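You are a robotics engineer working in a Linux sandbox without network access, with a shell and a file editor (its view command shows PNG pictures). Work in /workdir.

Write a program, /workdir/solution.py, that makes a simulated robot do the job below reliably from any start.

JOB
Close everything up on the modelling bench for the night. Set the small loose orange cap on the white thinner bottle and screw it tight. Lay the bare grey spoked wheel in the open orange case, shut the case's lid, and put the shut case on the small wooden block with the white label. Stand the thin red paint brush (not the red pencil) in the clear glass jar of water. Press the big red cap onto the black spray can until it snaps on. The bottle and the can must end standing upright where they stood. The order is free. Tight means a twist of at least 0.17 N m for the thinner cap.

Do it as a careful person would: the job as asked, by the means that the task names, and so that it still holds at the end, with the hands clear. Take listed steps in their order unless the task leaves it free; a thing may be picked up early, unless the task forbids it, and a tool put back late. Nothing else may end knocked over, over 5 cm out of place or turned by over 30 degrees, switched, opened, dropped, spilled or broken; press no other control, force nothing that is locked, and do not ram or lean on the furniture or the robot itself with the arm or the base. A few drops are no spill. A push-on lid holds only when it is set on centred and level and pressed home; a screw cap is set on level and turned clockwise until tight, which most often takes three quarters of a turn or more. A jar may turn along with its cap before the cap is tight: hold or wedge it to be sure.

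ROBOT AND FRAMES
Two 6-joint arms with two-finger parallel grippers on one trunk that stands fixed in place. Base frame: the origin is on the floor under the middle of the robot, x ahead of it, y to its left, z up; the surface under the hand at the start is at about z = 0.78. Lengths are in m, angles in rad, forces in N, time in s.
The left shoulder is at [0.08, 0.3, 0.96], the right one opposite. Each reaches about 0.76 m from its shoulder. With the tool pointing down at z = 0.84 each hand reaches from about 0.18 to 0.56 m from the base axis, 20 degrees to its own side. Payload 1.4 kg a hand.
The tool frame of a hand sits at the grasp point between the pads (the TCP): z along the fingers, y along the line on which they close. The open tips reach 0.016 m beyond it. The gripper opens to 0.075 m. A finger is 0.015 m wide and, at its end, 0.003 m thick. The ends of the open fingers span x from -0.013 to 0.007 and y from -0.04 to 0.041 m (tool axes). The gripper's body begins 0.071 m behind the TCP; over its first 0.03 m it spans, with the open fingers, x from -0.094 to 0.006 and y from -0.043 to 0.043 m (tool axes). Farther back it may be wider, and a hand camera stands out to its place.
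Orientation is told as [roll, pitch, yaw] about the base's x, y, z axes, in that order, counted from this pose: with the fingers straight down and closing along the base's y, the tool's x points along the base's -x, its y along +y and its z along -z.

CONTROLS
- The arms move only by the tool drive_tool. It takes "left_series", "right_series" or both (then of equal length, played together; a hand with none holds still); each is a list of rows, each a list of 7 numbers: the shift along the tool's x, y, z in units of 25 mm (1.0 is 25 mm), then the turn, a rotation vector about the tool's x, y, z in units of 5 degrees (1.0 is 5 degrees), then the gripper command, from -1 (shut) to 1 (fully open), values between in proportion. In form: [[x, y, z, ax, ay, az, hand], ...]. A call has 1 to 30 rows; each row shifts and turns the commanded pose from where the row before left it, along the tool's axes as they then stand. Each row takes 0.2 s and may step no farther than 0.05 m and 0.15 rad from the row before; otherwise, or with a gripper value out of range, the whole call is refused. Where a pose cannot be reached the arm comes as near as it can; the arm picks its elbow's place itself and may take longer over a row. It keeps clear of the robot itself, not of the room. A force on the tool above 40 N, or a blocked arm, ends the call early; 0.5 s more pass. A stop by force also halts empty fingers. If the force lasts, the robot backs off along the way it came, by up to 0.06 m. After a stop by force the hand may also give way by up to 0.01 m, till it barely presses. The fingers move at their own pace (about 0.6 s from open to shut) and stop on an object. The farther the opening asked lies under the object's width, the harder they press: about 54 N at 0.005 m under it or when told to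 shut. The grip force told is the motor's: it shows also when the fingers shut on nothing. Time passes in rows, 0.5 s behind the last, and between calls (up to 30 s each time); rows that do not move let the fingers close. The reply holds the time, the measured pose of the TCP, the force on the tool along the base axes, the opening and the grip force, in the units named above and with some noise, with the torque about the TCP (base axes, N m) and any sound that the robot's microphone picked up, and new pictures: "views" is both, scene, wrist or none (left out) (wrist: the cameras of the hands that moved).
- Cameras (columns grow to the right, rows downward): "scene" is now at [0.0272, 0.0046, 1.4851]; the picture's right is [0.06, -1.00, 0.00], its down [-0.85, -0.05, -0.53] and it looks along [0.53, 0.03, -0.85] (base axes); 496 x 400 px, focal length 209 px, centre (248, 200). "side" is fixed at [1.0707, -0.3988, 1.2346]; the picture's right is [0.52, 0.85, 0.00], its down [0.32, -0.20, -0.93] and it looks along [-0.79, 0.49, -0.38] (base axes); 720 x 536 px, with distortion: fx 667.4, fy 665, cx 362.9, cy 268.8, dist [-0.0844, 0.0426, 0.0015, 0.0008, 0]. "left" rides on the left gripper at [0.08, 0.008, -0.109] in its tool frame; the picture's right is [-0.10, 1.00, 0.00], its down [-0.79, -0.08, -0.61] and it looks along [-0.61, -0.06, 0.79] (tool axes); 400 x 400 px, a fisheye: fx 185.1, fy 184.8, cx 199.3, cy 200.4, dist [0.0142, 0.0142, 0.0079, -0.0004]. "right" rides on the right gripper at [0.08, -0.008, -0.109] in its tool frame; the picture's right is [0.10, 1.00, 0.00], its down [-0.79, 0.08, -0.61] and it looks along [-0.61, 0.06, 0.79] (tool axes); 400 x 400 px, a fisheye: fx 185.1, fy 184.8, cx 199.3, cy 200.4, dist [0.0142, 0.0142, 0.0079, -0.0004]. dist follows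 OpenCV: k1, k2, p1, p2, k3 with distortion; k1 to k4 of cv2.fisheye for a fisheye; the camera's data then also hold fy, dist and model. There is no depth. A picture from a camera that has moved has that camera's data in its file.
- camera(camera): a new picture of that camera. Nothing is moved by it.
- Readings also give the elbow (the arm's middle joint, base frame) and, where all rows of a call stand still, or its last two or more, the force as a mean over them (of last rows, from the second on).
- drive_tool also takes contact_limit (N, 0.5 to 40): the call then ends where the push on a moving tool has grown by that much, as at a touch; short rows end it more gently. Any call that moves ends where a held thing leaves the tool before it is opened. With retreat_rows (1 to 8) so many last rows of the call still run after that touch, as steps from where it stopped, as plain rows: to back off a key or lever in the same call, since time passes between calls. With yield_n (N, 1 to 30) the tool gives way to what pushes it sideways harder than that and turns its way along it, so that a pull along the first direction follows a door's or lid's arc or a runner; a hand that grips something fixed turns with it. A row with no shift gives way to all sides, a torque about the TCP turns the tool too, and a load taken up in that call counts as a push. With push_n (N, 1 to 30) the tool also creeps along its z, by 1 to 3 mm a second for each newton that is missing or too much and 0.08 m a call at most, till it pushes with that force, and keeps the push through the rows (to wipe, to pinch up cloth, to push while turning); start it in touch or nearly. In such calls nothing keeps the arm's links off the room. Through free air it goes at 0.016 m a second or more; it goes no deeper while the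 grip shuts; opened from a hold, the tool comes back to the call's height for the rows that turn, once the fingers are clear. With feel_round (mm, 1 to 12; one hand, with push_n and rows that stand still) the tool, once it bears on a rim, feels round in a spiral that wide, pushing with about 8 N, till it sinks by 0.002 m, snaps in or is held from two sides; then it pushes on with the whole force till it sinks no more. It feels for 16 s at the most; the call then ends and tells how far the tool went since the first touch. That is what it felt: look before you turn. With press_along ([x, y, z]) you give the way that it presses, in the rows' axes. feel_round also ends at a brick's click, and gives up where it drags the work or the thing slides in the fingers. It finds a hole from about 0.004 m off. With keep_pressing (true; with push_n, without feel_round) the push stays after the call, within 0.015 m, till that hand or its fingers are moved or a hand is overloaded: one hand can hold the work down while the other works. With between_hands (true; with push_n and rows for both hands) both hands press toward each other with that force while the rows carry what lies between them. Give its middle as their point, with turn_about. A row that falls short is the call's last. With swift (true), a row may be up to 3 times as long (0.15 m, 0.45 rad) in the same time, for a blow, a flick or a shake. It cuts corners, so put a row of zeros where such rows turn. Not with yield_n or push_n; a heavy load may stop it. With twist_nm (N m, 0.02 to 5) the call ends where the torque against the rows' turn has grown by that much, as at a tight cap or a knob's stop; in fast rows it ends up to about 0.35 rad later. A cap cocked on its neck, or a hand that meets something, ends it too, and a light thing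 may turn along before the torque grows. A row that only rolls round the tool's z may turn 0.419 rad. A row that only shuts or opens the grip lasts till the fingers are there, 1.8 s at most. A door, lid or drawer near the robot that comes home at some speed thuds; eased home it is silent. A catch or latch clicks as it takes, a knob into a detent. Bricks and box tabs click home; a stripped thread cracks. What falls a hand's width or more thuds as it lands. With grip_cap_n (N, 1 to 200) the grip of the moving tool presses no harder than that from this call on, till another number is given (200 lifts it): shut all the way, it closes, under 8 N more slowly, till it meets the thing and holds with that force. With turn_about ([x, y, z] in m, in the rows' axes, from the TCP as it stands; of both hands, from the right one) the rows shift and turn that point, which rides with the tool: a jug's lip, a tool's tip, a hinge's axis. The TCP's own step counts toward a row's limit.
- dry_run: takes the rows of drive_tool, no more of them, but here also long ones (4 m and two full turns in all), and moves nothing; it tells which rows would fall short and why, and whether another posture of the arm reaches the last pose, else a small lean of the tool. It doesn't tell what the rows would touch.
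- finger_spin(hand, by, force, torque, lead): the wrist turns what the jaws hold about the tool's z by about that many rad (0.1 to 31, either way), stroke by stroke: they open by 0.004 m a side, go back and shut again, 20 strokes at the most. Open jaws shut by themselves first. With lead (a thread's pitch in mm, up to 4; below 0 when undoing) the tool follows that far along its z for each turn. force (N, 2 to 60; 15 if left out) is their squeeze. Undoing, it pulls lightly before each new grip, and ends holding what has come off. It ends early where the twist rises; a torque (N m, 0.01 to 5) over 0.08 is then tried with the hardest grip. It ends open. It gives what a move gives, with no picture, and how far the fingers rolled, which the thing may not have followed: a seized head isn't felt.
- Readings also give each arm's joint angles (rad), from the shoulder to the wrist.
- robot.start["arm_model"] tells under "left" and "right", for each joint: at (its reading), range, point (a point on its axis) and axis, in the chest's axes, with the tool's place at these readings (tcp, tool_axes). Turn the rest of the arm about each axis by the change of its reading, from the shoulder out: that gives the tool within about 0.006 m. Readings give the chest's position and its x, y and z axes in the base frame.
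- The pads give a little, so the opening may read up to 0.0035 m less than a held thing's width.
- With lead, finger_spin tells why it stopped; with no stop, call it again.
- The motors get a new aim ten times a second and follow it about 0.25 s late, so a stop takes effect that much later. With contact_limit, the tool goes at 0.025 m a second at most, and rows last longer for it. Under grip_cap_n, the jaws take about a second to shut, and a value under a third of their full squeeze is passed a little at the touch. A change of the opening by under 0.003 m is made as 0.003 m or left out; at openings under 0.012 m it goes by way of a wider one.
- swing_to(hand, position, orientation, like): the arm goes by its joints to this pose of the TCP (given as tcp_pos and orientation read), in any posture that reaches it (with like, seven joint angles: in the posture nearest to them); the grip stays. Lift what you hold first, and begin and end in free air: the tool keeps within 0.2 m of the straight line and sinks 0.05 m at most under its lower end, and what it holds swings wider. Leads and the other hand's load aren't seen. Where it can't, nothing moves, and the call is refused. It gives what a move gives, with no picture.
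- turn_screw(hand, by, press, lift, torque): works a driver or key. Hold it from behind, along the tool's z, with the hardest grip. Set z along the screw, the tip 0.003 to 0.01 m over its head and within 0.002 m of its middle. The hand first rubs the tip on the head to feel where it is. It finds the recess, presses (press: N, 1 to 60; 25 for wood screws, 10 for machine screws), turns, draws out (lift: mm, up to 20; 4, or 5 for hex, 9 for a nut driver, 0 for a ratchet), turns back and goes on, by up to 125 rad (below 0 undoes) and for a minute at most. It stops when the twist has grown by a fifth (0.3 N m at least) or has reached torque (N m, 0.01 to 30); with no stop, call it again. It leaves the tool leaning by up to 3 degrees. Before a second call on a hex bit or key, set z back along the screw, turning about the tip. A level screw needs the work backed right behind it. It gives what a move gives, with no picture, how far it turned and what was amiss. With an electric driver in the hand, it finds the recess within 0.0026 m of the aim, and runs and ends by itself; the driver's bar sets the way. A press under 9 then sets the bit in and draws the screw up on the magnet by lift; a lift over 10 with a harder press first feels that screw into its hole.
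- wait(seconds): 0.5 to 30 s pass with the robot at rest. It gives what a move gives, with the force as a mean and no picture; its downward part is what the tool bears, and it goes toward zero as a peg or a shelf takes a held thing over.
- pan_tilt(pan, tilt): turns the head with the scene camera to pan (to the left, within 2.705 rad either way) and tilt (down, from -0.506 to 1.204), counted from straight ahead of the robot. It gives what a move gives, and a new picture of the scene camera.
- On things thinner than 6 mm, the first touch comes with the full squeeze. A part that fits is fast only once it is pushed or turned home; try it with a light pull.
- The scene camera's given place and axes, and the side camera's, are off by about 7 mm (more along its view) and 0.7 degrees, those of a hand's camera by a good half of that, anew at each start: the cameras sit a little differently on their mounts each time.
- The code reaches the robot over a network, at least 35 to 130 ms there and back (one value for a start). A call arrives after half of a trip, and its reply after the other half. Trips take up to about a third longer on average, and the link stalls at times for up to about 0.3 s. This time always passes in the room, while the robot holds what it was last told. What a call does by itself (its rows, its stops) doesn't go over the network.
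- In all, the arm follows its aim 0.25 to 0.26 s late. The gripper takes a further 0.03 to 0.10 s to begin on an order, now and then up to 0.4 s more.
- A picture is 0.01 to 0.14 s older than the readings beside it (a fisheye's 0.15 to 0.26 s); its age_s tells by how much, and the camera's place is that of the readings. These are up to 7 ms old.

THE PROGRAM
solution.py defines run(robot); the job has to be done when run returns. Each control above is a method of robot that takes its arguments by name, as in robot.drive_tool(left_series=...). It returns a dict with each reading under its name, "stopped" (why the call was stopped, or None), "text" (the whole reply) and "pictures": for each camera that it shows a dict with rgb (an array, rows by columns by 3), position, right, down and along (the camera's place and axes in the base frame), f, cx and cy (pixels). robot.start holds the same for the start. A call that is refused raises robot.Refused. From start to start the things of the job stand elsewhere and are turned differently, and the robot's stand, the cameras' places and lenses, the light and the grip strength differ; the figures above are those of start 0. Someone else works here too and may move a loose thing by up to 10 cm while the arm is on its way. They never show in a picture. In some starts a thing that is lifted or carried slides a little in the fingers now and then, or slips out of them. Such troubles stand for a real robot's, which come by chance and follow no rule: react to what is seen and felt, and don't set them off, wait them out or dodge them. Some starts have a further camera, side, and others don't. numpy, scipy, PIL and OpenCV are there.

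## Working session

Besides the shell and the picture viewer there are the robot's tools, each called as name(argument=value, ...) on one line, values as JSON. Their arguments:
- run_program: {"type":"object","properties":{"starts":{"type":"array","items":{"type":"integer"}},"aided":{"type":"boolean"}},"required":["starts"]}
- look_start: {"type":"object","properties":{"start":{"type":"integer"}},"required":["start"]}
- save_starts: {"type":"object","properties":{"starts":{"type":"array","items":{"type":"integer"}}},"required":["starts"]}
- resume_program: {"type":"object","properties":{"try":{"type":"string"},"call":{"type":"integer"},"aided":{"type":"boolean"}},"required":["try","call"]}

Start 0 reads:
t: 0.0
left_tcp_pos: [0.3967, 0.2996, 0.8861]
left_orientation: [0.007, 0.002, -0.009]
left_force: [-1.2, -0.5, 0.0]
left_torque: [0.01, 0.01, 0.0]
left_width: 0.075
left_finger_force: 0.0
left_joint angles: [0.005, 0.464, 0.0, 1.625, 1.052, 1.578, -0.003]
left_elbow: [0.1979, 0.299, 1.1962]
right_tcp_pos: [0.3971, -0.2993, 0.8854]
right_orientation: [-0.007, -0.004, 0.01]
right_force: [0.2, -0.5, -0.7]
right_torque: [-0.02, -0.02, 0.02]
right_width: 0.075
right_finger_force: 0.1
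right_joint angles: [0.005, 0.464, 0.0, 1.628, 1.045, 1.578, -0.005]
right_elbow: [0.1979, -0.2991, 1.1959]
chest position: [0.0, 0.0001, 0.9601]
chest axes: [[1.0, 0.0, 0.0], [0.0, 1.0, 0.0], [0.0, 0.0, 1.0]]
head pan, tilt: [0.063, 1.011]
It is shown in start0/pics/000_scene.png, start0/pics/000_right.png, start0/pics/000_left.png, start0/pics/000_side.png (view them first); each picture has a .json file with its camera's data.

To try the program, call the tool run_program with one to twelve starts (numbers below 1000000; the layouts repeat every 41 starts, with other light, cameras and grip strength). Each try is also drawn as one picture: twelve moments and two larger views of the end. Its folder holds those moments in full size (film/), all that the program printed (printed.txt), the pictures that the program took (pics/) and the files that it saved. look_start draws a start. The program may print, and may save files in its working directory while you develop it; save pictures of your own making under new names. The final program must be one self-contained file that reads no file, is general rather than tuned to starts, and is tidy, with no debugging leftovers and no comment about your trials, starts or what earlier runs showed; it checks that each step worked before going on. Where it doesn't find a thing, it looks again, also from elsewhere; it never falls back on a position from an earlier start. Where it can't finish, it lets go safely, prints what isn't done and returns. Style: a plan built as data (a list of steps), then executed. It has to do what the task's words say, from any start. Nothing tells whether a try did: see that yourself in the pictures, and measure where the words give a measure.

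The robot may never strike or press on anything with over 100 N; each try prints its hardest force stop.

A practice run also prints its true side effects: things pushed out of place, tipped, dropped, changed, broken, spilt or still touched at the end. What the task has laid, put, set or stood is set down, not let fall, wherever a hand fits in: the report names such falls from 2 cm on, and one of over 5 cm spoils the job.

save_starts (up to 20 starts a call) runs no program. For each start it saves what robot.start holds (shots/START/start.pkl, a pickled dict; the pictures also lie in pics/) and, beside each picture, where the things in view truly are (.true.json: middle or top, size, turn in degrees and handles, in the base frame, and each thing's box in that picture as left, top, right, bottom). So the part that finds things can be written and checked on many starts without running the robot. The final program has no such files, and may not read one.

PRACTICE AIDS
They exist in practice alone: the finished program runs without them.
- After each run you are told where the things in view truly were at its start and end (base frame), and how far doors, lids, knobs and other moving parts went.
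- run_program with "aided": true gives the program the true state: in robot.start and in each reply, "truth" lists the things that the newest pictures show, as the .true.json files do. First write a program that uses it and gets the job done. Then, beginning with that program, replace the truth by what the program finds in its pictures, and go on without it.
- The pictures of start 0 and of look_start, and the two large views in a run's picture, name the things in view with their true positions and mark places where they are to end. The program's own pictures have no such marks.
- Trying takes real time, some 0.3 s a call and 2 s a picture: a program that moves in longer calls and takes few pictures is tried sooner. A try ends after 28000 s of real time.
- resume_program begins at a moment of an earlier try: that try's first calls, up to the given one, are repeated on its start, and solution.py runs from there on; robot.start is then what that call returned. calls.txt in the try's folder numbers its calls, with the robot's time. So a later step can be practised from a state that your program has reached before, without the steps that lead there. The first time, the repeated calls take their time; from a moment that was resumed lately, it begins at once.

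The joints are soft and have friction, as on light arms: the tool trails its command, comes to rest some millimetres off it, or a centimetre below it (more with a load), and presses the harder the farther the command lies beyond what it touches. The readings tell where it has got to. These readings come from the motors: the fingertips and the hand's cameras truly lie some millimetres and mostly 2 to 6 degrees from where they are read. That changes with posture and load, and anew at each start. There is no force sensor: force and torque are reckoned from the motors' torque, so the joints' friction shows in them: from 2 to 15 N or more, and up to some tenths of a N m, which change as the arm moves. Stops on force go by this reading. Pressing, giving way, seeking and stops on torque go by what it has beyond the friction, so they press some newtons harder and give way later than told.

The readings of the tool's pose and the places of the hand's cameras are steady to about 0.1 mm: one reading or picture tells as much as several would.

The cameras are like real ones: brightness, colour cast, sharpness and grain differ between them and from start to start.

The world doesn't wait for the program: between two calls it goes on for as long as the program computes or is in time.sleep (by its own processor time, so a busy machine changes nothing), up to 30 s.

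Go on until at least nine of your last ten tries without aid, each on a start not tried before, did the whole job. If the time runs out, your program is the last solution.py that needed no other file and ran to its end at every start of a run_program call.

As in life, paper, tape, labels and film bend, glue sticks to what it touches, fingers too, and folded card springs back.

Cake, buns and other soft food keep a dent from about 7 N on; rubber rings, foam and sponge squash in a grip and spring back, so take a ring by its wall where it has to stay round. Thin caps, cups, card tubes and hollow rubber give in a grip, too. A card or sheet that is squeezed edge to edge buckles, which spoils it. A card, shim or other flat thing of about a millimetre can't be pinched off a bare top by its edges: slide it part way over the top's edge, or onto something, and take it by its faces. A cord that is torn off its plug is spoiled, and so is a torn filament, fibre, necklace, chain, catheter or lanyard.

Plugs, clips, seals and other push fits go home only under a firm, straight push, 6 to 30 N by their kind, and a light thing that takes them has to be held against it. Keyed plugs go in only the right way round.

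```bash
cd /workdir; ls -laR . | head -50; cat start0/pics/*.json; nproc; free -g; python3 -V; pip list 2>/dev/null
```

```text
.:
total 16
drwxr-xr-x  4 agent agent 4096 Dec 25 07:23 .
drwxr-xr-x 22 root  root  4096 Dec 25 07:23 ..
drwxr-xr-x  2 agent agent 4096 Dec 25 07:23 pics
drwxr-xr-x  3 agent agent 4096 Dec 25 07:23 start0

./pics:
total 8
drwxr-xr-x 2 agent agent 4096 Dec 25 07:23 .
drwxr-xr-x 4 agent agent 4096 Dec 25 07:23 ..

./start0:
total 12
drwxr-xr-x 3 agent agent 4096 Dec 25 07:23 .
drwxr-xr-x 4 agent agent 4096 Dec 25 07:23 ..
drwxr-xr-x 2 agent agent 4096 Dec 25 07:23 pics

./start0/pics:
total 1400
drwxr-xr-x 2 agent agent   4096 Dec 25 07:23 .
drwxr-xr-x 3 agent agent   4096 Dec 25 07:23 ..
-rw-r--r-- 1 agent agent    273 Jan  1  1970 000_left.json
-rw-r--r-- 1 agent agent 271786 Jan  1  1970 000_left.png
-rw-r--r-- 1 agent agent    273 Jan  1  1970 000_right.json
-rw-r--r-- 1 agent agent 238844 Jan  1  1970 000_right.png
-rw-r--r-- 1 agent agent    195 Jan  1  1970 000_scene.json
-rw-r--r-- 1 agent agent 337108 Jan  1  1970 000_scene.png
-rw-r--r-- 1 agent agent    275 Jan  1  1970 000_side.json
-rw-r--r-- 1 agent agent 551512 Jan  1  1970 000_side.png
{"position": [0.3161, 0.3069, 0.996], "right": [0.106, 0.9943, 0.0079], "down": [0.7874, -0.0888, 0.6101], "along": [0.6073, -0.0583, -0.7923], "f": 185.1, "cx": 199.3, "cy": 200.4, "fy": 184.8, "dist": [0.0142, 0.0142, 0.0079, -0.0004], "model": "fisheye", "age_s": 0.195}{"position": [0.3168, -0.3078, 0.9946], "right": [-0.1081, 0.9942, -0.0058], "down": [0.7843, 0.0889, 0.6141], "along": [0.611, 0.0618, -0.7892], "f": 185.1, "cx": 199.3, "cy": 200.4, "fy": 184.8, "dist": [0.0142, 0.0142, 0.0079, -0.0004], "model": "fisheye", "age_s": 0.2}{"position": [0.0272, 0.0046, 1.4851], "right": [0.0627, -0.998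, 0.0], "down": [-0.8457, -0.0532, -0.5311], "along": [0.53, 0.0333, -0.8473], "f": 208.6, "cx": 248.0, "cy": 200.0, "age_s": 0.034}{"position": [1.0707, -0.3988, 1.2346], "right": [0.5247, 0.8513, 0.0], "down": [0.3227, -0.1989, -0.9254], "along": [-0.7878, 0.4855, -0.379], "f": 667.4, "cx": 362.9, "cy": 268.8, "fy": 665.0, "dist": [-0.0844, 0.0426, 0.0015, 0.0008, 0], "model": "radial", "age_s": 0.039}2
               total        used        free      shared  buff/cache   available
Mem:               3           0           3           0           0           3
Swap:              0           0           0
Python 3.13.15
```

View /workdir/start0/pics/000_scene.png

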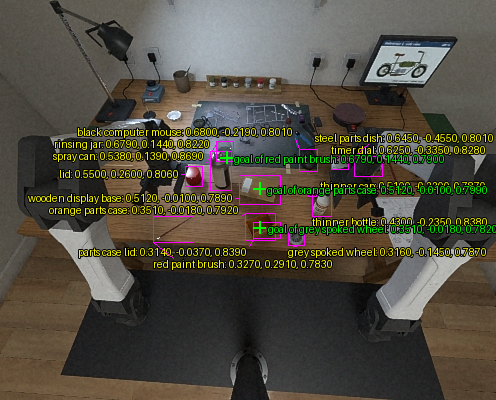

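View /workdir/start0/pics/000_side.png

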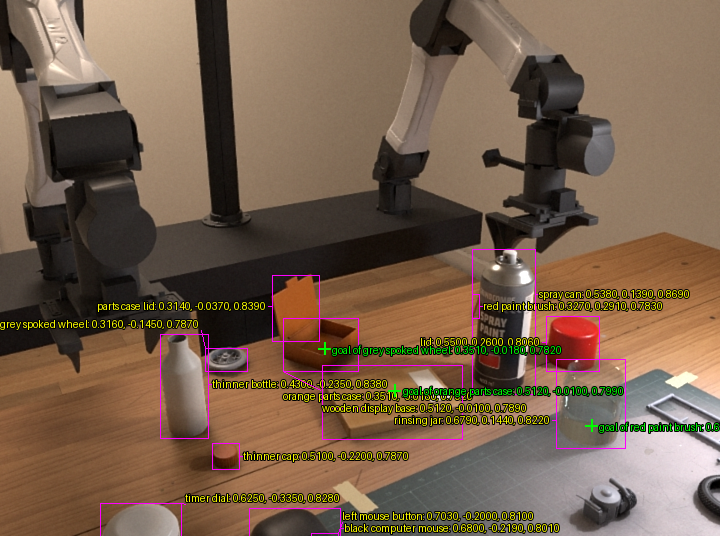

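View /workdir/start0/pics/000_left.png

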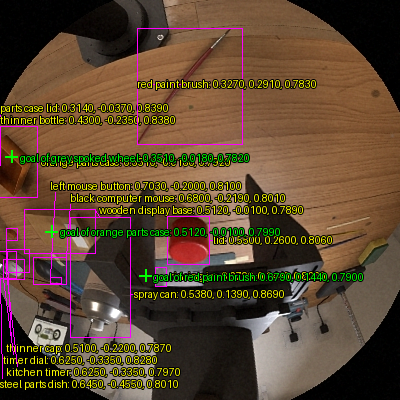

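View /workdir/start0/pics/000_right.png

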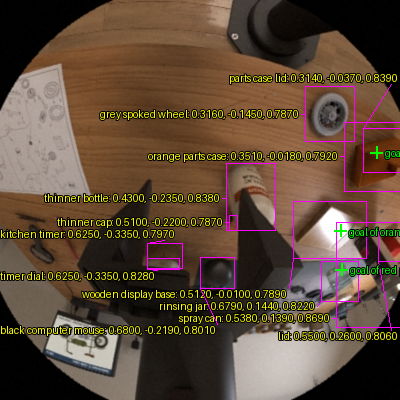

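save_starts(starts=[0,1,2,3,4,5,6,7,8,9,10,11,12,13,14,15,16,17,18,19])

```text
shots/0: start.pkl, pics/000_scene.true.json, pics/000_right.true.json, pics/000_left.true.json, pics/000_side.true.json
shots/1: start.pkl, pics/000_scene.true.json, pics/000_right.true.json, pics/000_left.true.json, pics/000_side.true.json
shots/2: start.pkl, pics/000_scene.true.json, pics/000_right.true.json, pics/000_left.true.json, pics/000_side.true.json
shots/3: start.pkl, pics/000_scene.true.json, pics/000_right.true.json, pics/000_left.true.json, pics/000_side.true.json
shots/4: start.pkl, pics/000_scene.true.json, pics/000_right.true.json, pics/000_left.true.json, pics/000_side.true.json
shots/5: start.pkl, pics/000_scene.true.json, pics/000_right.true.json, pics/000_left.true.json, pics/000_side.true.json
shots/6: start.pkl, pics/000_scene.true.json, pics/000_right.true.json, pics/000_left.true.json, pics/000_side.true.json
shots/7: start.pkl, pics/000_scene.true.json, pics/000_right.true.json, pics/000_left.true.json, pics/000_side.true.json
shots/8: start.pkl, pics/000_scene.true.json, pics/000_right.true.json, pics/000_left.true.json, pics/000_side.true.json
shots/9: start.pkl, pics/000_scene.true.json, pics/000_right.true.json, pics/000_left.true.json, pics/000_side.true.json
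shots/10: start.pkl, pics/000_scene.true.json, pics/000_right.true.json, pics/000_left.true.json, pics/000_side.true.json
shots/11: start.pkl, pics/000_scene.true.json, pics/000_right.true.json, pics/000_left.true.json, pics/000_side.true.json
shots/12: start.pkl, pics/000_scene.true.json, pics/000_right.true.json, pics/000_left.true.json, pics/000_side.true.json
shots/13: start.pkl, pics/000_scene.true.json, pics/000_right.true.json, pics/000_left.true.json, pics/000_side.true.json
shots/14: start.pkl, pics/000_scene.true.json, pics/000_right.true.json, pics/000_left.true.json, pics/000_side.true.json
shots/15: start.pkl, pics/000_scene.true.json, pics/000_right.true.json, pics/000_left.true.json, pics/000_side.true.json
shots/16: start.pkl, pics/000_scene.true.json, pics/000_right.true.json, pics/000_left.true.json, pics/000_side.true.json
shots/17: start.pkl, pics/000_scene.true.json, pics/000_right.true.json, pics/000_left.true.json, pics/000_side.true.json
shots/18: start.pkl, pics/000_scene.true.json, pics/000_right.true.json, pics/000_left.true.json, pics/000_side.true.json
shots/19: start.pkl, pics/000_scene.true.json, pics/000_right.true.json, pics/000_left.true.json, pics/000_side.true.json
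```

save_starts(starts=[20,21,22,23,24,25,26,27,28,29,30,31,32,33,34,35,36,37,38,39])

```text
shots/20: start.pkl, pics/000_scene.true.json, pics/000_right.true.json, pics/000_left.true.json, pics/000_side.true.json
shots/21: start.pkl, pics/000_scene.true.json, pics/000_right.true.json, pics/000_left.true.json, pics/000_side.true.json
shots/22: start.pkl, pics/000_scene.true.json, pics/000_right.true.json, pics/000_left.true.json, pics/000_side.true.json
shots/23: start.pkl, pics/000_scene.true.json, pics/000_right.true.json, pics/000_left.true.json, pics/000_side.true.json
shots/24: start.pkl, pics/000_scene.true.json, pics/000_right.true.json, pics/000_left.true.json, pics/000_side.true.json
shots/25: start.pkl, pics/000_scene.true.json, pics/000_right.true.json, pics/000_left.true.json, pics/000_side.true.json
shots/26: start.pkl, pics/000_scene.true.json, pics/000_right.true.json, pics/000_left.true.json, pics/000_side.true.json
shots/27: start.pkl, pics/000_scene.true.json, pics/000_right.true.json, pics/000_left.true.json, pics/000_side.true.json
shots/28: start.pkl, pics/000_scene.true.json, pics/000_right.true.json, pics/000_left.true.json, pics/000_side.true.json
shots/29: start.pkl, pics/000_scene.true.json, pics/000_right.true.json, pics/000_left.true.json, pics/000_side.true.json
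shots/30: start.pkl, pics/000_scene.true.json, pics/000_right.true.json, pics/000_left.true.json, pics/000_side.true.json
shots/31: start.pkl, pics/000_scene.true.json, pics/000_right.true.json, pics/000_left.true.json, pics/000_side.true.json
shots/32: start.pkl, pics/000_scene.true.json, pics/000_right.true.json, pics/000_left.true.json, pics/000_side.true.json
shots/33: start.pkl, pics/000_scene.true.json, pics/000_right.true.json, pics/000_left.true.json, pics/000_side.true.json
shots/34: start.pkl, pics/000_scene.true.json, pics/000_right.true.json, pics/000_left.true.json, pics/000_side.true.json
shots/35: start.pkl, pics/000_scene.true.json, pics/000_right.true.json, pics/000_left.true.json, pics/000_side.true.json
shots/36: start.pkl, pics/000_scene.true.json, pics/000_right.true.json, pics/000_left.true.json, pics/000_side.true.json
shots/37: start.pkl, pics/000_scene.true.json, pics/000_right.true.json, pics/000_left.true.json, pics/000_side.true.json
shots/38: start.pkl, pics/000_scene.true.json, pics/000_right.true.json, pics/000_left.true.json, pics/000_side.true.json
shots/39: start.pkl, pics/000_scene.true.json, pics/000_right.true.json, pics/000_left.true.json, pics/000_side.true.json
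```

```bash
cd /workdir; ls -R shots/0; cat shots/0/pics/000_scene.true.json; echo; python3 -c "
import pickle
d=pickle.load(open('shots/0/start.pkl','rb'))
for k,v in d.items():
    if k=='pictures':
        for c,p in v.items(): print(c,{a:(b if a!='rgb' else b.shape) for a,b in p.items()})
    else: print(k,repr(v))
"; python3 -c "
import numpy,scipy,cv2,PIL;print(numpy.__version__,scipy.__version__,cv2.__version__,PIL.__version__)"; ls $(python3 -c "import numpy,os;print(os.path.dirname(os.path.dirname(numpy.__file__)))"); which gcc g++ cc
```

```text
shots/0:
pics
start.pkl

shots/0/pics:
000_left.json
000_left.png
000_left.true.json
000_right.json
000_right.png
000_right.true.json
000_scene.json
000_scene.png
000_scene.true.json
000_side.json
000_side.png
000_side.true.json
{"time_s": 0.0, "things": [{"name": "thinner bottle", "centre": [0.43, -0.235, 0.838], "size": [0.044, 0.044, 0.116], "yaw": -108.0, "tilt": 0, "foot_top_z": [0.78, 0.896], "box": [312, 192, 331, 216]}, {"name": "grey spoked wheel", "centre": [0.316, -0.145, 0.787], "size": [0.056, 0.056, 0.015], "yaw": 50.0, "tilt": 0, "foot_top_z": [0.78, 0.795], "box": [288, 230, 304, 245]}, {"name": "parts case", "top": [0.351, -0.018, 0.782], "size": [0.082, 0.058], "yaw": 118.0}, {"name": "parts case lid", "centre": [0.314, -0.037, 0.839], "moves": "turns", "axis": [0.46, -0.89, 0.0], "pivot": [0.321, -0.034, 0.804], "now": 100.0, "shut_open": [0.0, 115.0], "box": [253, 222, 280, 238]}, {"name": "orange parts case", "centre": [0.351, -0.018, 0.792], "size": [0.09, 0.065, 0.024], "yaw": 118.0, "tilt": 0, "foot_top_z": [0.78, 0.804], "box": [245, 213, 275, 240]}, {"name": "wooden display base", "centre": [0.512, -0.01, 0.789], "size": [0.1, 0.14, 0.018], "yaw": 168.0, "tilt": 0, "foot_top_z": [0.78, 0.797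], "box": [239, 175, 280, 204]}, {"name": "red paint brush", "centre": [0.327, 0.291, 0.783], "size": [0.17, 0.004, 0.005], "yaw": 131.0, "tilt": 0, "foot_top_z": [0.78, 0.785], "box": [153, 216, 193, 242]}, {"name": "rinsing jar", "centre": [0.679, 0.144, 0.822], "size": [0.066, 0.066, 0.078], "yaw": -11.0, "tilt": 0, "foot_top_z": [0.783, 0.861], "box": [216, 141, 233, 161]}, {"name": "spray can", "centre": [0.538, 0.139, 0.869], "size": [0.066, 0.066, 0.179], "yaw": 18.0, "tilt": 0, "foot_top_z": [0.78, 0.959], "box": [210, 151, 231, 190]}, {"name": "thinner cap", "centre": [0.51, -0.22, 0.787], "size": [0.026, 0.026, 0.014], "yaw": -90.0, "tilt": 0, "foot_top_z": [0.78, 0.794], "box": [308, 189, 316, 196]}, {"name": "lid", "centre": [0.55, 0.26, 0.806], "size": [0.066, 0.066, 0.051], "yaw": -90.0, "tilt": 0, "foot_top_z": [0.78, 0.831], "box": [185, 166, 202, 186]}, {"name": "timer dial", "centre": [0.625, -0.335, 0.828], "moves": "turns", "axis": [0.0, 0.0, -1.0], "pivot": [0.625, -0.335, 0.819], "now": 0.0, "shut_open": [0.0, 355.0], "box": [331, 158, 348, 169]}, {"name": "kitchen timer", "centre": [0.625, -0.335, 0.797], "size": [0.062, 0.062, 0.034], "yaw": -90.0, "tilt": 0, "foot_top_z": [0.78, 0.814]}, {"name": "steel parts dish", "centre": [0.645, -0.455, 0.801], "size": [0.11, 0.107, 0.042], "yaw": -90.0, "tilt": 0, "foot_top_z": [0.78, 0.822], "box": [354, 156, 382, 176]}, {"name": "black computer mouse", "centre": [0.68, -0.219, 0.801], "size": [0.066, 0.112, 0.036], "yaw": -87.0, "tilt": 0, "foot_top_z": [0.783, 0.819], "box": [299, 149, 317, 171]}, {"name": "left mouse button", "centre": [0.703, -0.2, 0.81], "moves": "turns", "axis": [-0.05, 1.0, 0.0], "pivot": [0.686, -0.219, 0.816], "now": -0.0, "shut_open": [0.0, 2.0]}]}
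stopped None
text 't: 0.0\nleft_tcp_pos: [0.3967, 0.2996, 0.8861]\nleft_orientation: [0.007, 0.002, -0.009]\nleft_force: [-1.2, -0.5, 0.0]\nleft_torque: [0.01, 0.01, 0.0]\nleft_width: 0.075\nleft_finger_force: 0.0\nleft_joint angles: [0.005, 0.464, 0.0, 1.625, 1.052, 1.578, -0.003]\nleft_elbow: [0.1979, 0.299, 1.1962]\nright_tcp_pos: [0.3971, -0.2993, 0.8854]\nright_orientation: [-0.007, -0.004, 0.01]\nright_force: [0.2, -0.5, -0.7]\nright_torque: [-0.02, -0.02, 0.02]\nright_width: 0.075\nright_finger_force: 0.1\nright_joint angles: [0.005, 0.464, 0.0, 1.628, 1.045, 1.578, -0.005]\nright_elbow: [0.1979, -0.2991, 1.1959]\nchest position: [0.0, 0.0001, 0.9601]\nchest axes: [[1.0, 0.0, 0.0], [0.0, 1.0, 0.0], [0.0, 0.0, 1.0]]\nhead pan, tilt: [0.063, 1.011]'
t 0.0
left_tcp_pos [0.3967, 0.2996, 0.8861]
left_orientation [0.007, 0.002, -0.009]
left_force [-1.2, -0.5, 0.0]
left_torque [0.01, 0.01, 0.0]
left_width 0.075
left_finger_force 0.0
left_joint angles [0.005, 0.464, 0.0, 1.625, 1.052, 1.578, -0.003]
left_elbow [0.1979, 0.299, 1.1962]
right_tcp_pos [0.3971, -0.2993, 0.8854]
right_orientation [-0.007, -0.004, 0.01]
right_force [0.2, -0.5, -0.7]
right_torque [-0.02, -0.02, 0.02]
right_width 0.075
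right_finger_force 0.1
right_joint angles [0.005, 0.464, 0.0, 1.628, 1.045, 1.578, -0.005]
right_elbow [0.1979, -0.2991, 1.1959]
chest position [0.0, 0.0001, 0.9601]
chest axes [[1.0, 0.0, 0.0], [0.0, 1.0, 0.0], [0.0, 0.0, 1.0]]
head pan, tilt [0.063, 1.011]
scene {'position': array([0.0272, 0.0046, 1.4851]), 'right': array([ 0.0627, -0.998 ,  0.    ]), 'down': array([-0.8457, -0.0532, -0.5311]), 'along': array([ 0.53  ,  0.0333, -0.8473]), 'f': 208.6, 'cx': 248.0, 'cy': 200.0, 'age_s': 0.034, 'rgb': (400, 496, 3)}
right {'position': array([ 0.3168, -0.3078,  0.9946]), 'right': array([-0.1081,  0.9942, -0.0058]), 'down': array([0.7843, 0.0889, 0.6141]), 'along': array([ 0.611 ,  0.0618, -0.7892]), 'f': 185.1, 'cx': 199.3, 'cy': 200.4, 'fy': 184.8, 'dist': array([ 0.0142,  0.0142,  0.0079, -0.0004]), 'model': 'fisheye', 'age_s': 0.2, 'rgb': (400, 400, 3)}
left {'position': array([0.3161, 0.3069, 0.996 ]), 'right': array([0.106 , 0.9943, 0.0079]), 'down': array([ 0.7874, -0.0888,  0.6101]), 'along': array([ 0.6073, -0.0583, -0.7923]), 'f': 185.1, 'cx': 199.3, 'cy': 200.4, 'fy': 184.8, 'dist': array([ 0.0142,  0.0142,  0.0079, -0.0004]), 'model': 'fisheye', 'age_s': 0.195, 'rgb': (400, 400, 3)}
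side {'position': array([ 1.0707, -0.3988,  1.2346]), 'right': array([0.5247, 0.8513, 0.    ]), 'down': array([ 0.3227, -0.1989, -0.9254]), 'along': array([-0.7878,  0.4855, -0.379 ]), 'f': 667.4, 'cx': 362.9, 'cy': 268.8, 'fy': 665.0, 'dist': array([-0.0844,  0.0426,  0.0015,  0.0008,  0.    ]), 'model': 'radial', 'age_s': 0.039, 'rgb': (536, 720, 3)}
arm_model {'left': {'at': [0.00506, 0.46513, 0.0, 1.62508, 1.05296, 1.57778, -0.00384], 'range': [[-2.58309, 3.01942], [-1.53589, 2.05949], [0.0, 0.0], [0.03491, 3.05433], [-1.53589, 1.53589], [0.03491, 3.10669], [-2.05949, 2.05949]], 'point': [[0.06, 0.3, -0.0409], [0.08, 0.2999, 0.0], [0.08, 0.2999, 0.0], [0.1984, 0.2993, 0.236], [0.4409, 0.2981, 0.1664], [0.4803, 0.2979, 0.0924], [0.4407, 0.2983, 0.0571]], 'axis': [[0.0, 0.0, -1.0], [0.0051, 1.0, 0.0], [0.0, 0.0, 0.0], [0.0051, 1.0, 0.0], [0.0051, 1.0, 0.0], [1.0, -0.0051, -0.0016], [0.0016, -0.007, 1.0]], 'slides': [False, False, False, False, False, False, False], 'tcp': [0.3965, 0.2996, -0.0738], 'tool_axes': [[-1.0, 0.009, 0.0016], [0.009, 0.9999, 0.0069], [-0.0016, 0.007, -1.0]]}, 'right': {'at': [0.00559, 0.46426, 0.0, 1.62892, 1.04563, 1.57778, -0.00454], 'range': [[-2.58309, 3.01942], [-1.53589, 2.05949], [0.0, 0.0], [0.03491, 3.05433], [-1.53589, 1.53589], [0.03491, 3.10669], [-2.05949, 2.05949]], 'point': [[0.06, -0.3, -0.0409], [0.08, -0.2999, 0.0], [0.08, -0.2999, 0.0], [0.1982, -0.2992, 0.2361], [0.4405, -0.2978, 0.1658], [0.4802, -0.2976, 0.0919], [0.4408, -0.2981, 0.0565]], 'axis': [[0.0, 0.0, 1.0], [-0.0056, 1.0, 0.0], [0.0, 0.0, 0.0], [-0.0056, 1.0, 0.0], [-0.0056, 1.0, 0.0], [-1.0, -0.0056, -0.0027], [0.0028, -0.007, -1.0]], 'slides': [False, False, False, False, False, False, False], 'tcp': [0.3971, -0.2995, -0.0746], 'tool_axes': [[-0.9999, -0.0102,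 -0.0027], [-0.0102, 0.9999, -0.007], [0.0028, -0.007, -1.0]]}}
2.3.5 1.16.1 4.12.0 12.3.0
OpenGL
PIL
__pycache__
absl
absl_py-2.2.2.dist-info
etils
etils-1.12.0.dist-info
fsspec
fsspec-2024.12.0.dist-info
glfw
glfw-2.10.0.dist-info
importlib_resources
importlib_resources-6.4.4.dist-info
mujoco
mujoco-3.10.0.dist-info
mujoco.libs
numpy
numpy-2.3.5.dist-info
numpy.libs
pillow-12.3.0.dist-info
pillow.libs
pyopengl-3.1.10.dist-info
scipy
scipy-1.16.1.dist-info
scipy.libs
typing_extensions-4.15.0.dist-info
typing_extensions.py
zipp
zipp-3.21.0.dist-infowhich: no gcc in (/usr/local/sbin:/usr/local/bin:/usr/sbin:/usr/bin:/sbin:/bin)
which: no g++ in (/usr/local/sbin:/usr/local/bin:/usr/sbin:/usr/bin:/sbin:/bin)
which: no cc in (/usr/local/sbin:/usr/local/bin:/usr/sbin:/usr/bin:/sbin:/bin)
```

```bash
cd /workdir; cat > /tmp/stat.py <<'E'
import json,glob,pickle,numpy as np
names=['thinner bottle','thinner cap','grey spoked wheel','orange parts case','wooden display base','red paint brush','rinsing jar','spray can','lid']
allnames=set()
for s in range(40):
    T={}
    for f in glob.glob(f'shots/{s}/pics/*.true.json'):
        for t in json.load(open(f))['things']:
            T[t['name']]=t
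    allnames|=set(T)
    d=pickle.load(open(f'shots/{s}/start.pkl','rb'))
    print(s,' | '.join('%.3f %.3f %4.0f'%(T[n]['centre'][0],T[n]['centre'][1],T[n]['yaw']) if n in T else 'NONE' for n in names), T['parts case lid']['now'], T['thinner bottle']['foot_top_z'])
print(allnames)
for s in range(40):
    T={}
    for f in glob.glob(f'shots/{s}/pics/*.true.json'):
        for t in json.load(open(f))['things']:
            T[t['name']]=t
    d=pickle.load(open(f'shots/{s}/start.pkl','rb'))
    print(s,' | '.join(str(T[n]['size']) for n in names), d['left_tcp_pos'],d['head pan, tilt'],d['pictures']['scene']['f'],d['pictures']['scene']['position'],d['pictures']['left']['f'],list(d['pictures']))
E
python3 /tmp/stat.py
```

```text
0 0.430 -0.235 -108 | 0.510 -0.220  -90 | 0.316 -0.145   50 | 0.351 -0.018  118 | 0.512 -0.010  168 | 0.327 0.291  131 | 0.679 0.144  -11 | 0.538 0.139   18 | 0.550 0.260  -90 100.0 [0.78, 0.896]
1 0.428 -0.154   20 | 0.460 -0.220  -90 | 0.315 -0.261 -151 | 0.306 -0.106 -145 | 0.408 0.062  -13 | 0.288 0.190  107 | 0.542 0.153    3 | 0.391 0.251 -120 | 0.500 0.260  -90 100.0 [0.78, 0.896]
2 0.481 -0.086  -99 | 0.460 -0.170  -90 | 0.349 -0.173  -91 | 0.359 -0.044   -2 | 0.530 0.048  -25 | 0.402 0.256   87 | 0.616 0.203   37 | 0.329 0.236 -127 | 0.500 0.310  -90 100.0 [0.78, 0.896]
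3 0.472 -0.153  -60 | 0.460 -0.220  -90 | 0.320 -0.221   12 | 0.325 -0.073    1 | 0.508 -0.027 -171 | 0.375 0.231  -95 | 0.699 0.161  -97 | 0.467 0.148  126 | 0.500 0.260  -90 100.0 [0.78, 0.896]
4 0.426 -0.108   92 | 0.460 -0.170  -90 | 0.312 -0.105   10 | 0.341 -0.002  135 | 0.498 0.006 -112 | 0.387 0.262  -97 | 0.614 0.204  -82 | 0.482 0.210  -72 | 0.500 0.310  -90 100.0 [0.78, 0.896]
5 0.334 -0.187  109 | 0.460 -0.270  -90 | 0.382 -0.336 -120 | 0.287 -0.102   12 | 0.503 -0.124 -174 | 0.251 0.187   82 | 0.643 0.070 -179 | 0.429 0.099  -52 | 0.500 0.210  -90 100.0 [0.78, 0.896]
6 0.408 -0.100  137 | 0.460 -0.270  -90 | 0.282 -0.145 -119 | 0.376 0.034   88 | 0.525 -0.040    0 | 0.313 0.273 -164 | 0.630 0.039   19 | 0.461 0.081  -91 | 0.500 0.210  -90 100.0 [0.78, 0.896]
7 0.487 -0.112 -145 | 0.510 -0.220  -90 | 0.314 -0.115  -81 | 0.344 -0.015  -47 | 0.567 0.012   69 | 0.503 0.350    0 | 0.708 0.166   13 | 0.476 0.167 -141 | 0.550 0.260  -90 100.0 [0.78, 0.896]
8 0.501 -0.206  -52 | 0.510 -0.270  -90 | 0.325 -0.286   89 | 0.391 -0.168  125 | 0.584 -0.083   -4 | 0.325 0.127  -49 | 0.711 0.107  -29 | 0.538 0.123  -15 | 0.550 0.210  -90 100.0 [0.78, 0.896]
9 0.381 -0.037 -145 | 0.460 -0.220  -90 | 0.309 -0.213  -18 | 0.300 0.059   70 | 0.518 0.029  -32 | 0.343 0.238 -137 | 0.610 0.200  -90 | 0.475 0.170  -90 | 0.500 0.260  -90 100.0 [0.78, 0.896]
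10 0.400 -0.107  -92 | 0.460 -0.270  -90 | 0.308 -0.244   56 | 0.323 0.080  -46 | 0.538 -0.081  177 | 0.368 0.207 -166 | 0.644 0.074   63 | 0.476 0.102  -97 | 0.500 0.210  -90 100.0 [0.78, 0.896]
11 0.484 -0.182   63 | 0.460 -0.270  -90 | 0.382 -0.335 -165 | 0.321 -0.084 -175 | 0.525 -0.040    0 | 0.351 0.192  -83 | 0.651 0.115   99 | 0.417 0.045  180 | 0.500 0.210  -90 100.0 [0.78, 0.896]
12 0.461 -0.115 -147 | 0.460 -0.220  -90 | 0.347 -0.099 -158 | 0.324 -0.005  164 | 0.517 0.030  -47 | 0.301 0.303  114 | 0.610 0.200  -90 | 0.402 0.221  -88 | 0.500 0.260  -90 100.0 [0.78, 0.896]
13 0.488 -0.141   71 | 0.460 -0.220  -90 | 0.324 -0.153  112 | 0.335 0.004    5 | 0.525 0.010    0 | 0.318 0.203  -63 | 0.669 0.151   23 | 0.459 0.136 -164 | 0.500 0.260  -90 100.0 [0.78, 0.896]
14 0.350 -0.146 -156 | 0.460 -0.220  -90 | 0.370 -0.293  112 | 0.374 -0.035   75 | 0.492 0.001 -172 | 0.264 0.216  -83 | 0.635 0.152  139 | 0.410 0.190  116 | 0.500 0.260  -90 100.0 [0.78, 0.896]
15 0.394 -0.104 -180 | 0.410 -0.220  -90 | 0.259 -0.250 -101 | 0.238 0.108   57 | 0.407 0.025  -94 | 0.315 0.298   71 | 0.589 0.072   32 | 0.377 0.158 -104 | 0.450 0.260  -90 100.0 [0.78, 0.896]
16 0.397 -0.215  173 | 0.460 -0.170  -90 | 0.352 -0.136 -126 | 0.325 -0.013   16 | 0.470 -0.028  174 | 0.360 0.361  142 | 0.610 0.250  -90 | 0.436 0.217  150 | 0.500 0.310  -90 100.0 [0.78, 0.896]
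17 0.426 -0.160  127 | 0.410 -0.270  -90 | 0.274 -0.306  -72 | 0.307 -0.066   50 | 0.468 0.013   89 | 0.325 0.161  -90 | 0.560 0.150  -90 | 0.425 0.120  -90 | 0.450 0.210  -90 100.0 [0.78, 0.896]
18 0.484 -0.280   63 | NONE | 0.289 -0.132  -48 | 0.340 -0.027  154 | 0.523 -0.093    6 | 0.272 0.269 -110 | 0.678 0.164  -74 | 0.417 0.209  -97 | 0.500 0.260  -90 100.0 [0.78, 0.896]
19 0.454 -0.167   80 | 0.460 -0.220  -90 | 0.262 -0.251  128 | 0.352 -0.055  -83 | 0.484 0.041   96 | 0.382 0.411   59 | 0.610 0.200  -90 | 0.489 0.155   83 | 0.500 0.260  -90 100.0 [0.78, 0.896]
20 0.461 -0.181  128 | 0.460 -0.270  -90 | 0.356 -0.239  179 | 0.371 -0.106   80 | 0.508 -0.026   88 | 0.301 0.332  138 | 0.610 0.150  -90 | 0.457 0.087 -162 | 0.500 0.210  -90 100.0 [0.78, 0.896]
21 0.486 -0.163 -120 | 0.460 -0.220  -90 | 0.390 -0.211   11 | 0.305 0.080  150 | 0.504 -0.036  163 | 0.288 0.315 -157 | 0.617 0.114  157 | 0.439 0.149   48 | 0.500 0.260  -90 100.0 [0.78, 0.896]
22 0.382 -0.255   83 | 0.460 -0.220  -90 | 0.288 -0.145 -129 | 0.381 -0.035  145 | 0.514 0.010 -168 | 0.313 0.175   13 | 0.649 0.132  162 | 0.463 0.141 -179 | 0.500 0.260  -90 100.0 [0.78, 0.896]
23 0.413 -0.163  -35 | 0.410 -0.220  -90 | 0.238 -0.034  -28 | 0.330 -0.066  100 | 0.464 0.025   33 | 0.330 0.426   90 | 0.604 0.062  178 | 0.388 0.174 -168 | 0.450 0.260  -90 100.0 [0.78, 0.896]
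24 0.346 -0.139 -177 | 0.460 -0.220  -90 | 0.376 -0.218 -136 | 0.348 -0.050  148 | 0.513 -0.005  133 | 0.282 0.428  142 | 0.607 0.169 -179 | 0.443 0.146  177 | 0.500 0.260  -90 100.0 [0.78, 0.896]
25 0.341 -0.209   33 | 0.460 -0.270  -90 | 0.343 -0.321  -46 | 0.364 -0.094   20 | 0.531 -0.056   24 | 0.301 0.249  100 | 0.624 0.098 -162 | 0.447 0.084   90 | 0.500 0.210  -90 100.0 [0.78, 0.896]
26 0.389 -0.268  174 | 0.460 -0.270  -90 | 0.288 -0.173  158 | 0.344 -0.042  174 | 0.520 -0.018   -4 | 0.301 0.229  -97 | 0.610 0.150  -90 | 0.379 0.211   66 | 0.500 0.210  -90 100.0 [0.78, 0.896]
27 0.528 -0.183  131 | 0.510 -0.270  -90 | 0.355 -0.187  142 | 0.322 0.021   10 | 0.515 0.039  -94 | 0.364 0.274  135 | 0.660 0.150  -90 | 0.458 0.154 -179 | 0.550 0.210  -90 100.0 [0.78, 0.896]
28 0.495 -0.188 -156 | 0.510 -0.270  -90 | 0.326 -0.303  -14 | 0.393 -0.063  -65 | 0.563 -0.074  106 | 0.427 0.295  104 | 0.598 0.101   62 | 0.419 0.054 -161 | 0.550 0.210  -90 100.0 [0.78, 0.896]
29 0.428 -0.094 -168 | 0.410 -0.220  -90 | 0.294 -0.133  157 | 0.252 -0.009  -67 | 0.461 0.074   -8 | 0.319 0.284   -6 | 0.588 0.093   59 | 0.347 0.111  -74 | 0.450 0.260  -90 100.0 [0.78, 0.896]
30 0.433 -0.108    1 | 0.460 -0.170  -90 | 0.285 -0.205   52 | 0.294 -0.034 -110 | 0.507 0.026   94 | 0.334 0.311  172 | 0.645 0.190  -93 | 0.448 0.175  -32 | 0.500 0.310  -90 100.0 [0.78, 0.896]
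31 0.438 -0.226  133 | 0.560 -0.220  -90 | 0.364 -0.100  106 | 0.563 0.067   76 | 0.606 -0.083   -6 | 0.360 0.192  -62 | 0.726 0.141  168 | 0.575 0.170  -90 | 0.600 0.260  -90 100.0 [0.78, 0.896]
32 0.396 -0.242 -167 | 0.460 -0.220  -90 | 0.295 -0.140   23 | 0.321 -0.034   12 | 0.502 0.032   -7 | 0.275 0.177  -87 | 0.637 0.152   50 | 0.396 0.179   -6 | 0.500 0.260  -90 100.0 [0.78, 0.896]
33 0.484 -0.144 -156 | 0.460 -0.220  -90 | 0.376 -0.266  169 | 0.312 -0.114  -75 | 0.477 0.005  178 | 0.326 0.248  -98 | 0.632 0.068  -20 | 0.420 0.146  -98 | 0.500 0.260  -90 100.0 [0.78, 0.896]
34 0.410 -0.124  -68 | 0.460 -0.220  -90 | 0.304 -0.107  -44 | 0.404 -0.031  102 | 0.531 -0.025  180 | 0.399 0.273  129 | 0.635 0.141 -160 | 0.474 0.138  147 | 0.500 0.260  -90 100.0 [0.78, 0.896]
35 0.378 -0.257   50 | 0.460 -0.220  -90 | 0.326 -0.169  -99 | 0.279 -0.029   74 | 0.528 0.035  161 | 0.321 0.348   76 | 0.661 0.151   87 | 0.475 0.170  -90 | 0.500 0.260  -90 100.0 [0.78, 0.896]
36 0.539 -0.210 -143 | 0.510 -0.270  -90 | 0.429 -0.300  134 | 0.323 -0.072   27 | 0.556 -0.088  -95 | 0.317 0.123 -119 | 0.660 0.150  -90 | 0.460 0.230 -178 | 0.550 0.210  -90 100.0 [0.78, 0.896]
37 0.431 -0.134    5 | 0.460 -0.220  -90 | 0.377 -0.286   20 | 0.335 -0.027   39 | 0.500 -0.008   25 | 0.474 0.392   88 | 0.646 0.144  177 | 0.483 0.134  -67 | 0.500 0.260  -90 100.0 [0.78, 0.896]
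38 0.480 -0.155 -159 | 0.460 -0.220  -90 | 0.328 -0.118  -32 | 0.392 0.000   14 | 0.531 -0.012  180 | 0.402 0.374  125 | 0.709 0.154  -11 | 0.358 0.164  -10 | 0.500 0.260  -90 100.0 [0.78, 0.896]
39 0.486 -0.174  105 | 0.510 -0.270  -90 | 0.356 -0.326  -76 | 0.374 0.021  106 | 0.573 0.022 -104 | 0.327 0.213  123 | 0.660 0.150  -90 | 0.440 0.149    3 | 0.550 0.210  -90 100.0 [0.78, 0.896]
{'steel parts dish', 'wooden display base', 'parts case lid', 'wooden stirrer', 'orange parts case', 'tweezer leg', 'left mouse button', 'yellow paint brush', 'timer dial', 'narrow sprue', 'thinner bottle', 'red paint brush', 'thinner cap', 'pencil', 'lid', 'instruction sheet', 'parts case', 'right mouse button', 'rinsing jar', 'kitchen timer', 'spray can', 'steel tweezers', 'grey spoked wheel', 'black computer mouse'}
0 [0.044, 0.044, 0.116] | [0.026, 0.026, 0.014] | [0.056, 0.056, 0.015] | [0.09, 0.065, 0.024] | [0.1, 0.14, 0.018] | [0.17, 0.004, 0.005] | [0.066, 0.066, 0.078] | [0.066, 0.066, 0.179] | [0.066, 0.066, 0.051] [0.3967, 0.2996, 0.8861] [0.063, 1.011] 208.6 [0.0272 0.0046 1.4851] 185.1 ['scene', 'right', 'left', 'side']
1 [0.044, 0.044, 0.116] | [0.026, 0.026, 0.014] | [0.056, 0.056, 0.015] | [0.09, 0.065, 0.024] | [0.1, 0.14, 0.018] | [0.17, 0.004, 0.005] | [0.066, 0.066, 0.078] | [0.066, 0.066, 0.179] | [0.066, 0.066, 0.051] [0.4993, 0.3, 0.8645] [0.225, 1.131] 227.8 [0.0168 0.0144 1.4768] 185.1 ['scene', 'right', 'left', 'side']
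2 [0.044, 0.044, 0.116] | [0.026, 0.026, 0.014] | [0.056, 0.056, 0.015] | [0.09, 0.065, 0.024] | [0.1, 0.14, 0.018] | [0.17, 0.004, 0.005] | [0.066, 0.066, 0.078] | [0.066, 0.066, 0.179] | [0.066, 0.066, 0.051] [0.3966, 0.3017, 0.8848] [0.309, 1.026] 202.6 [0.0229 0.022  1.484 ] 185.1 ['scene', 'right', 'left', 'side']
3 [0.044, 0.044, 0.116] | [0.026, 0.026, 0.014] | [0.056, 0.056, 0.015] | [0.09, 0.065, 0.024] | [0.1, 0.14, 0.018] | [0.17, 0.004, 0.005] | [0.066, 0.066, 0.078] | [0.066, 0.066, 0.179] | [0.066, 0.066, 0.051] [0.3995, 0.3006, 0.8856] [-0.035, 0.935] 226.7 [ 0.0324 -0.0027  1.4908] 185.1 ['scene', 'right', 'left', 'side']
4 [0.044, 0.044, 0.116] | [0.026, 0.026, 0.014] | [0.056, 0.056, 0.015] | [0.09, 0.065, 0.024] | [0.1, 0.14, 0.018] | [0.17, 0.004, 0.005] | [0.066, 0.066, 0.078] | [0.066, 0.066, 0.179] | [0.066, 0.066, 0.051] [0.3959, 0.3, 0.8861] [0.382, 0.911] 205.0 [0.0282 0.0298 1.4927] 185.1 ['scene', 'right', 'left', 'side']
5 [0.044, 0.044, 0.116] | [0.026, 0.026, 0.014] | [0.056, 0.056, 0.015] | [0.09, 0.065, 0.024] | [0.1, 0.14, 0.018] | [0.17, 0.004, 0.005] | [0.066, 0.066, 0.078] | [0.066, 0.066, 0.179] | [0.066, 0.066, 0.051] [0.3989, 0.2997, 0.8853] [-0.157, 0.929] 190.6 [ 0.0318 -0.0124  1.4914] 185.1 ['scene', 'right', 'left', 'side']
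6 [0.044, 0.044, 0.116] | [0.026, 0.026, 0.014] | [0.056, 0.056, 0.015] | [0.09, 0.065, 0.024] | [0.1, 0.14, 0.018] | [0.17, 0.004, 0.005] | [0.066, 0.066, 0.078] | [0.066, 0.066, 0.179] | [0.066, 0.066, 0.051] [0.3982, 0.2993, 0.8855] [0.3, 1.038] 185.8 [0.0235 0.0215 1.481 ] 185.1 ['scene', 'right', 'left', 'side']
7 [0.044, 0.044, 0.116] | [0.026, 0.026, 0.014] | [0.056, 0.056, 0.015] | [0.09, 0.065, 0.024] | [0.1, 0.14, 0.018] | [0.17, 0.004, 0.005] | [0.066, 0.066, 0.078] | [0.066, 0.066, 0.179] | [0.066, 0.066, 0.051] [0.3992, 0.3002, 0.8851] [0.279, 0.932] 252.1 [0.0295 0.0216 1.4911] 185.1 ['scene', 'right', 'left', 'side']
8 [0.044, 0.044, 0.116] | [0.026, 0.026, 0.014] | [0.056, 0.056, 0.015] | [0.09, 0.065, 0.024] | [0.1, 0.14, 0.018] | [0.17, 0.004, 0.005] | [0.066, 0.066, 0.078] | [0.066, 0.066, 0.179] | [0.066, 0.066, 0.051] [0.3966, 0.3023, 0.8855] [-0.286, 1.035] 240.8 [ 0.0227 -0.0202  1.4833] 185.1 ['scene', 'right', 'left', 'side']
9 [0.044, 0.044, 0.116] | [0.026, 0.026, 0.014] | [0.056, 0.056, 0.015] | [0.09, 0.065, 0.024] | [0.1, 0.14, 0.018] | [0.17, 0.004, 0.005] | [0.066, 0.066, 0.078] | [0.066, 0.066, 0.179] | [0.066, 0.066, 0.051] [0.4008, 0.2968, 0.8943] [0.087, 0.984] 196.3 [0.0288 0.0066 1.487 ] 185.1 ['scene', 'right', 'left', 'side']
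10 [0.044, 0.044, 0.116] | [0.026, 0.026, 0.014] | [0.056, 0.056, 0.015] | [0.09, 0.065, 0.024] | [0.1, 0.14, 0.018] | [0.17, 0.004, 0.005] | [0.066, 0.066, 0.078] | [0.066, 0.066, 0.179] | [0.066, 0.066, 0.051] [0.397, 0.3011, 0.8853] [-0.318, 0.979] 214.6 [ 0.0258 -0.0235  1.4875] 185.1 ['scene', 'right', 'left', 'side']
11 [0.044, 0.044, 0.116] | [0.026, 0.026, 0.014] | [0.056, 0.056, 0.015] | [0.09, 0.065, 0.024] | [0.1, 0.14, 0.018] | [0.17, 0.004, 0.005] | [0.066, 0.066, 0.078] | [0.066, 0.066, 0.179] | [0.066, 0.066, 0.051] [0.3994, 0.2995, 0.8864] [-0.054, 0.955] 217.7 [ 0.0311 -0.0042  1.4894] 185.1 ['scene', 'right', 'left', 'side']
12 [0.044, 0.044, 0.116] | [0.026, 0.026, 0.014] | [0.056, 0.056, 0.015] | [0.09, 0.065, 0.024] | [0.1, 0.14, 0.018] | [0.17, 0.004, 0.005] | [0.066, 0.066, 0.078] | [0.066, 0.066, 0.179] | [0.066, 0.066, 0.051] [0.4972, 0.3013, 0.8834] [0.065, 0.873] 201.6 [0.0363 0.0054 1.4957] 185.1 ['scene', 'right', 'left', 'side']
13 [0.044, 0.044, 0.116] | [0.026, 0.026, 0.014] | [0.056, 0.056, 0.015] | [0.09, 0.065, 0.024] | [0.1, 0.14, 0.018] | [0.17, 0.004, 0.005] | [0.066, 0.066, 0.078] | [0.066, 0.066, 0.179] | [0.066, 0.066, 0.051] [0.3938, 0.3013, 0.8898] [0.115, 0.873] 209.2 [0.0358 0.0094 1.4959] 185.1 ['scene', 'right', 'left', 'side']
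14 [0.044, 0.044, 0.116] | [0.026, 0.026, 0.014] | [0.056, 0.056, 0.015] | [0.09, 0.065, 0.024] | [0.1, 0.14, 0.018] | [0.17, 0.004, 0.005] | [0.066, 0.066, 0.078] | [0.066, 0.066, 0.179] | [0.066, 0.066, 0.051] [0.3972, 0.2977, 0.8852] [-0.03, 1.107] 227.2 [ 0.0202 -0.002   1.4784] 185.1 ['scene', 'right', 'left', 'side']
15 [0.044, 0.044, 0.116] | [0.026, 0.026, 0.014] | [0.056, 0.056, 0.015] | [0.09, 0.065, 0.024] | [0.1, 0.14, 0.018] | [0.17, 0.004, 0.005] | [0.066, 0.066, 0.078] | [0.066, 0.066, 0.179] | [0.066, 0.066, 0.051] [0.3981, 0.3005, 0.8855] [-0.007, 1.14] 209.6 [ 1.7700e-02 -4.0000e-04  1.4763e+00] 185.1 ['scene', 'right', 'left', 'side']
16 [0.044, 0.044, 0.116] | [0.026, 0.026, 0.014] | [0.056, 0.056, 0.015] | [0.09, 0.065, 0.024] | [0.1, 0.14, 0.018] | [0.17, 0.004, 0.005] | [0.066, 0.066, 0.078] | [0.066, 0.066, 0.179] | [0.066, 0.066, 0.051] [0.3065, 0.3011, 0.8855] [0.251, 0.862] 208.9 [0.0343 0.0206 1.4967] 185.1 ['scene', 'right', 'left', 'side']
17 [0.044, 0.044, 0.116] | [0.026, 0.026, 0.014] | [0.056, 0.056, 0.015] | [0.09, 0.065, 0.024] | [0.1, 0.14, 0.018] | [0.17, 0.004, 0.005] | [0.066, 0.066, 0.078] | [0.066, 0.066, 0.179] | [0.066, 0.066, 0.051] [0.3971, 0.3014, 0.8854] [-0.033, 1.019] 234.0 [ 0.0267 -0.0023  1.4845] 185.1 ['scene', 'right', 'left', 'side']Traceback (most recent call last):
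  File "/tmp/stat.py", line 19, in <module>
    print(s,' | '.join(str(T[n]['size']) for n in names), d['left_tcp_pos'],d['head pan, tilt'],d['pictures']['scene']['f'],d['pictures']['scene']['position'],d['pictures']['left']['f'],list(d['pictures']))
            ~~~~~~~~~~^^^^^^^^^^^^^^^^^^^^^^^^^^^^^^^^^^
  File "/tmp/stat.py", line 19, in <genexpr>
    print(s,' | '.join(str(T[n]['size']) for n in names), d['left_tcp_pos'],d['head pan, tilt'],d['pictures']['scene']['f'],d['pictures']['scene']['position'],d['pictures']['left']['f'],list(d['pictures']))
                           ~^^^
KeyError: 'thinner cap'
```

```bash
cd /workdir; mkdir -p view; python3 -c "
import cv2,numpy as np
ims=[cv2.resize(cv2.imread(f'shots/{s}/pics/000_scene.png')[90:270,120:400],None,fx=2.5,fy=2.5,interpolation=cv2.INTER_CUBIC) for s in range(6)]
cv2.imwrite('view/a.png',np.vstack([np.hstack(ims[i:i+2]) for i in (0,2,4)]))
ims=[cv2.imread(f'shots/{s}/pics/000_side.png') for s in range(4)]
cv2.imwrite('view/b.png',np.vstack([np.hstack(ims[i:i+2]) for i in (0,2)]))
"
```

```text
(no output)
```

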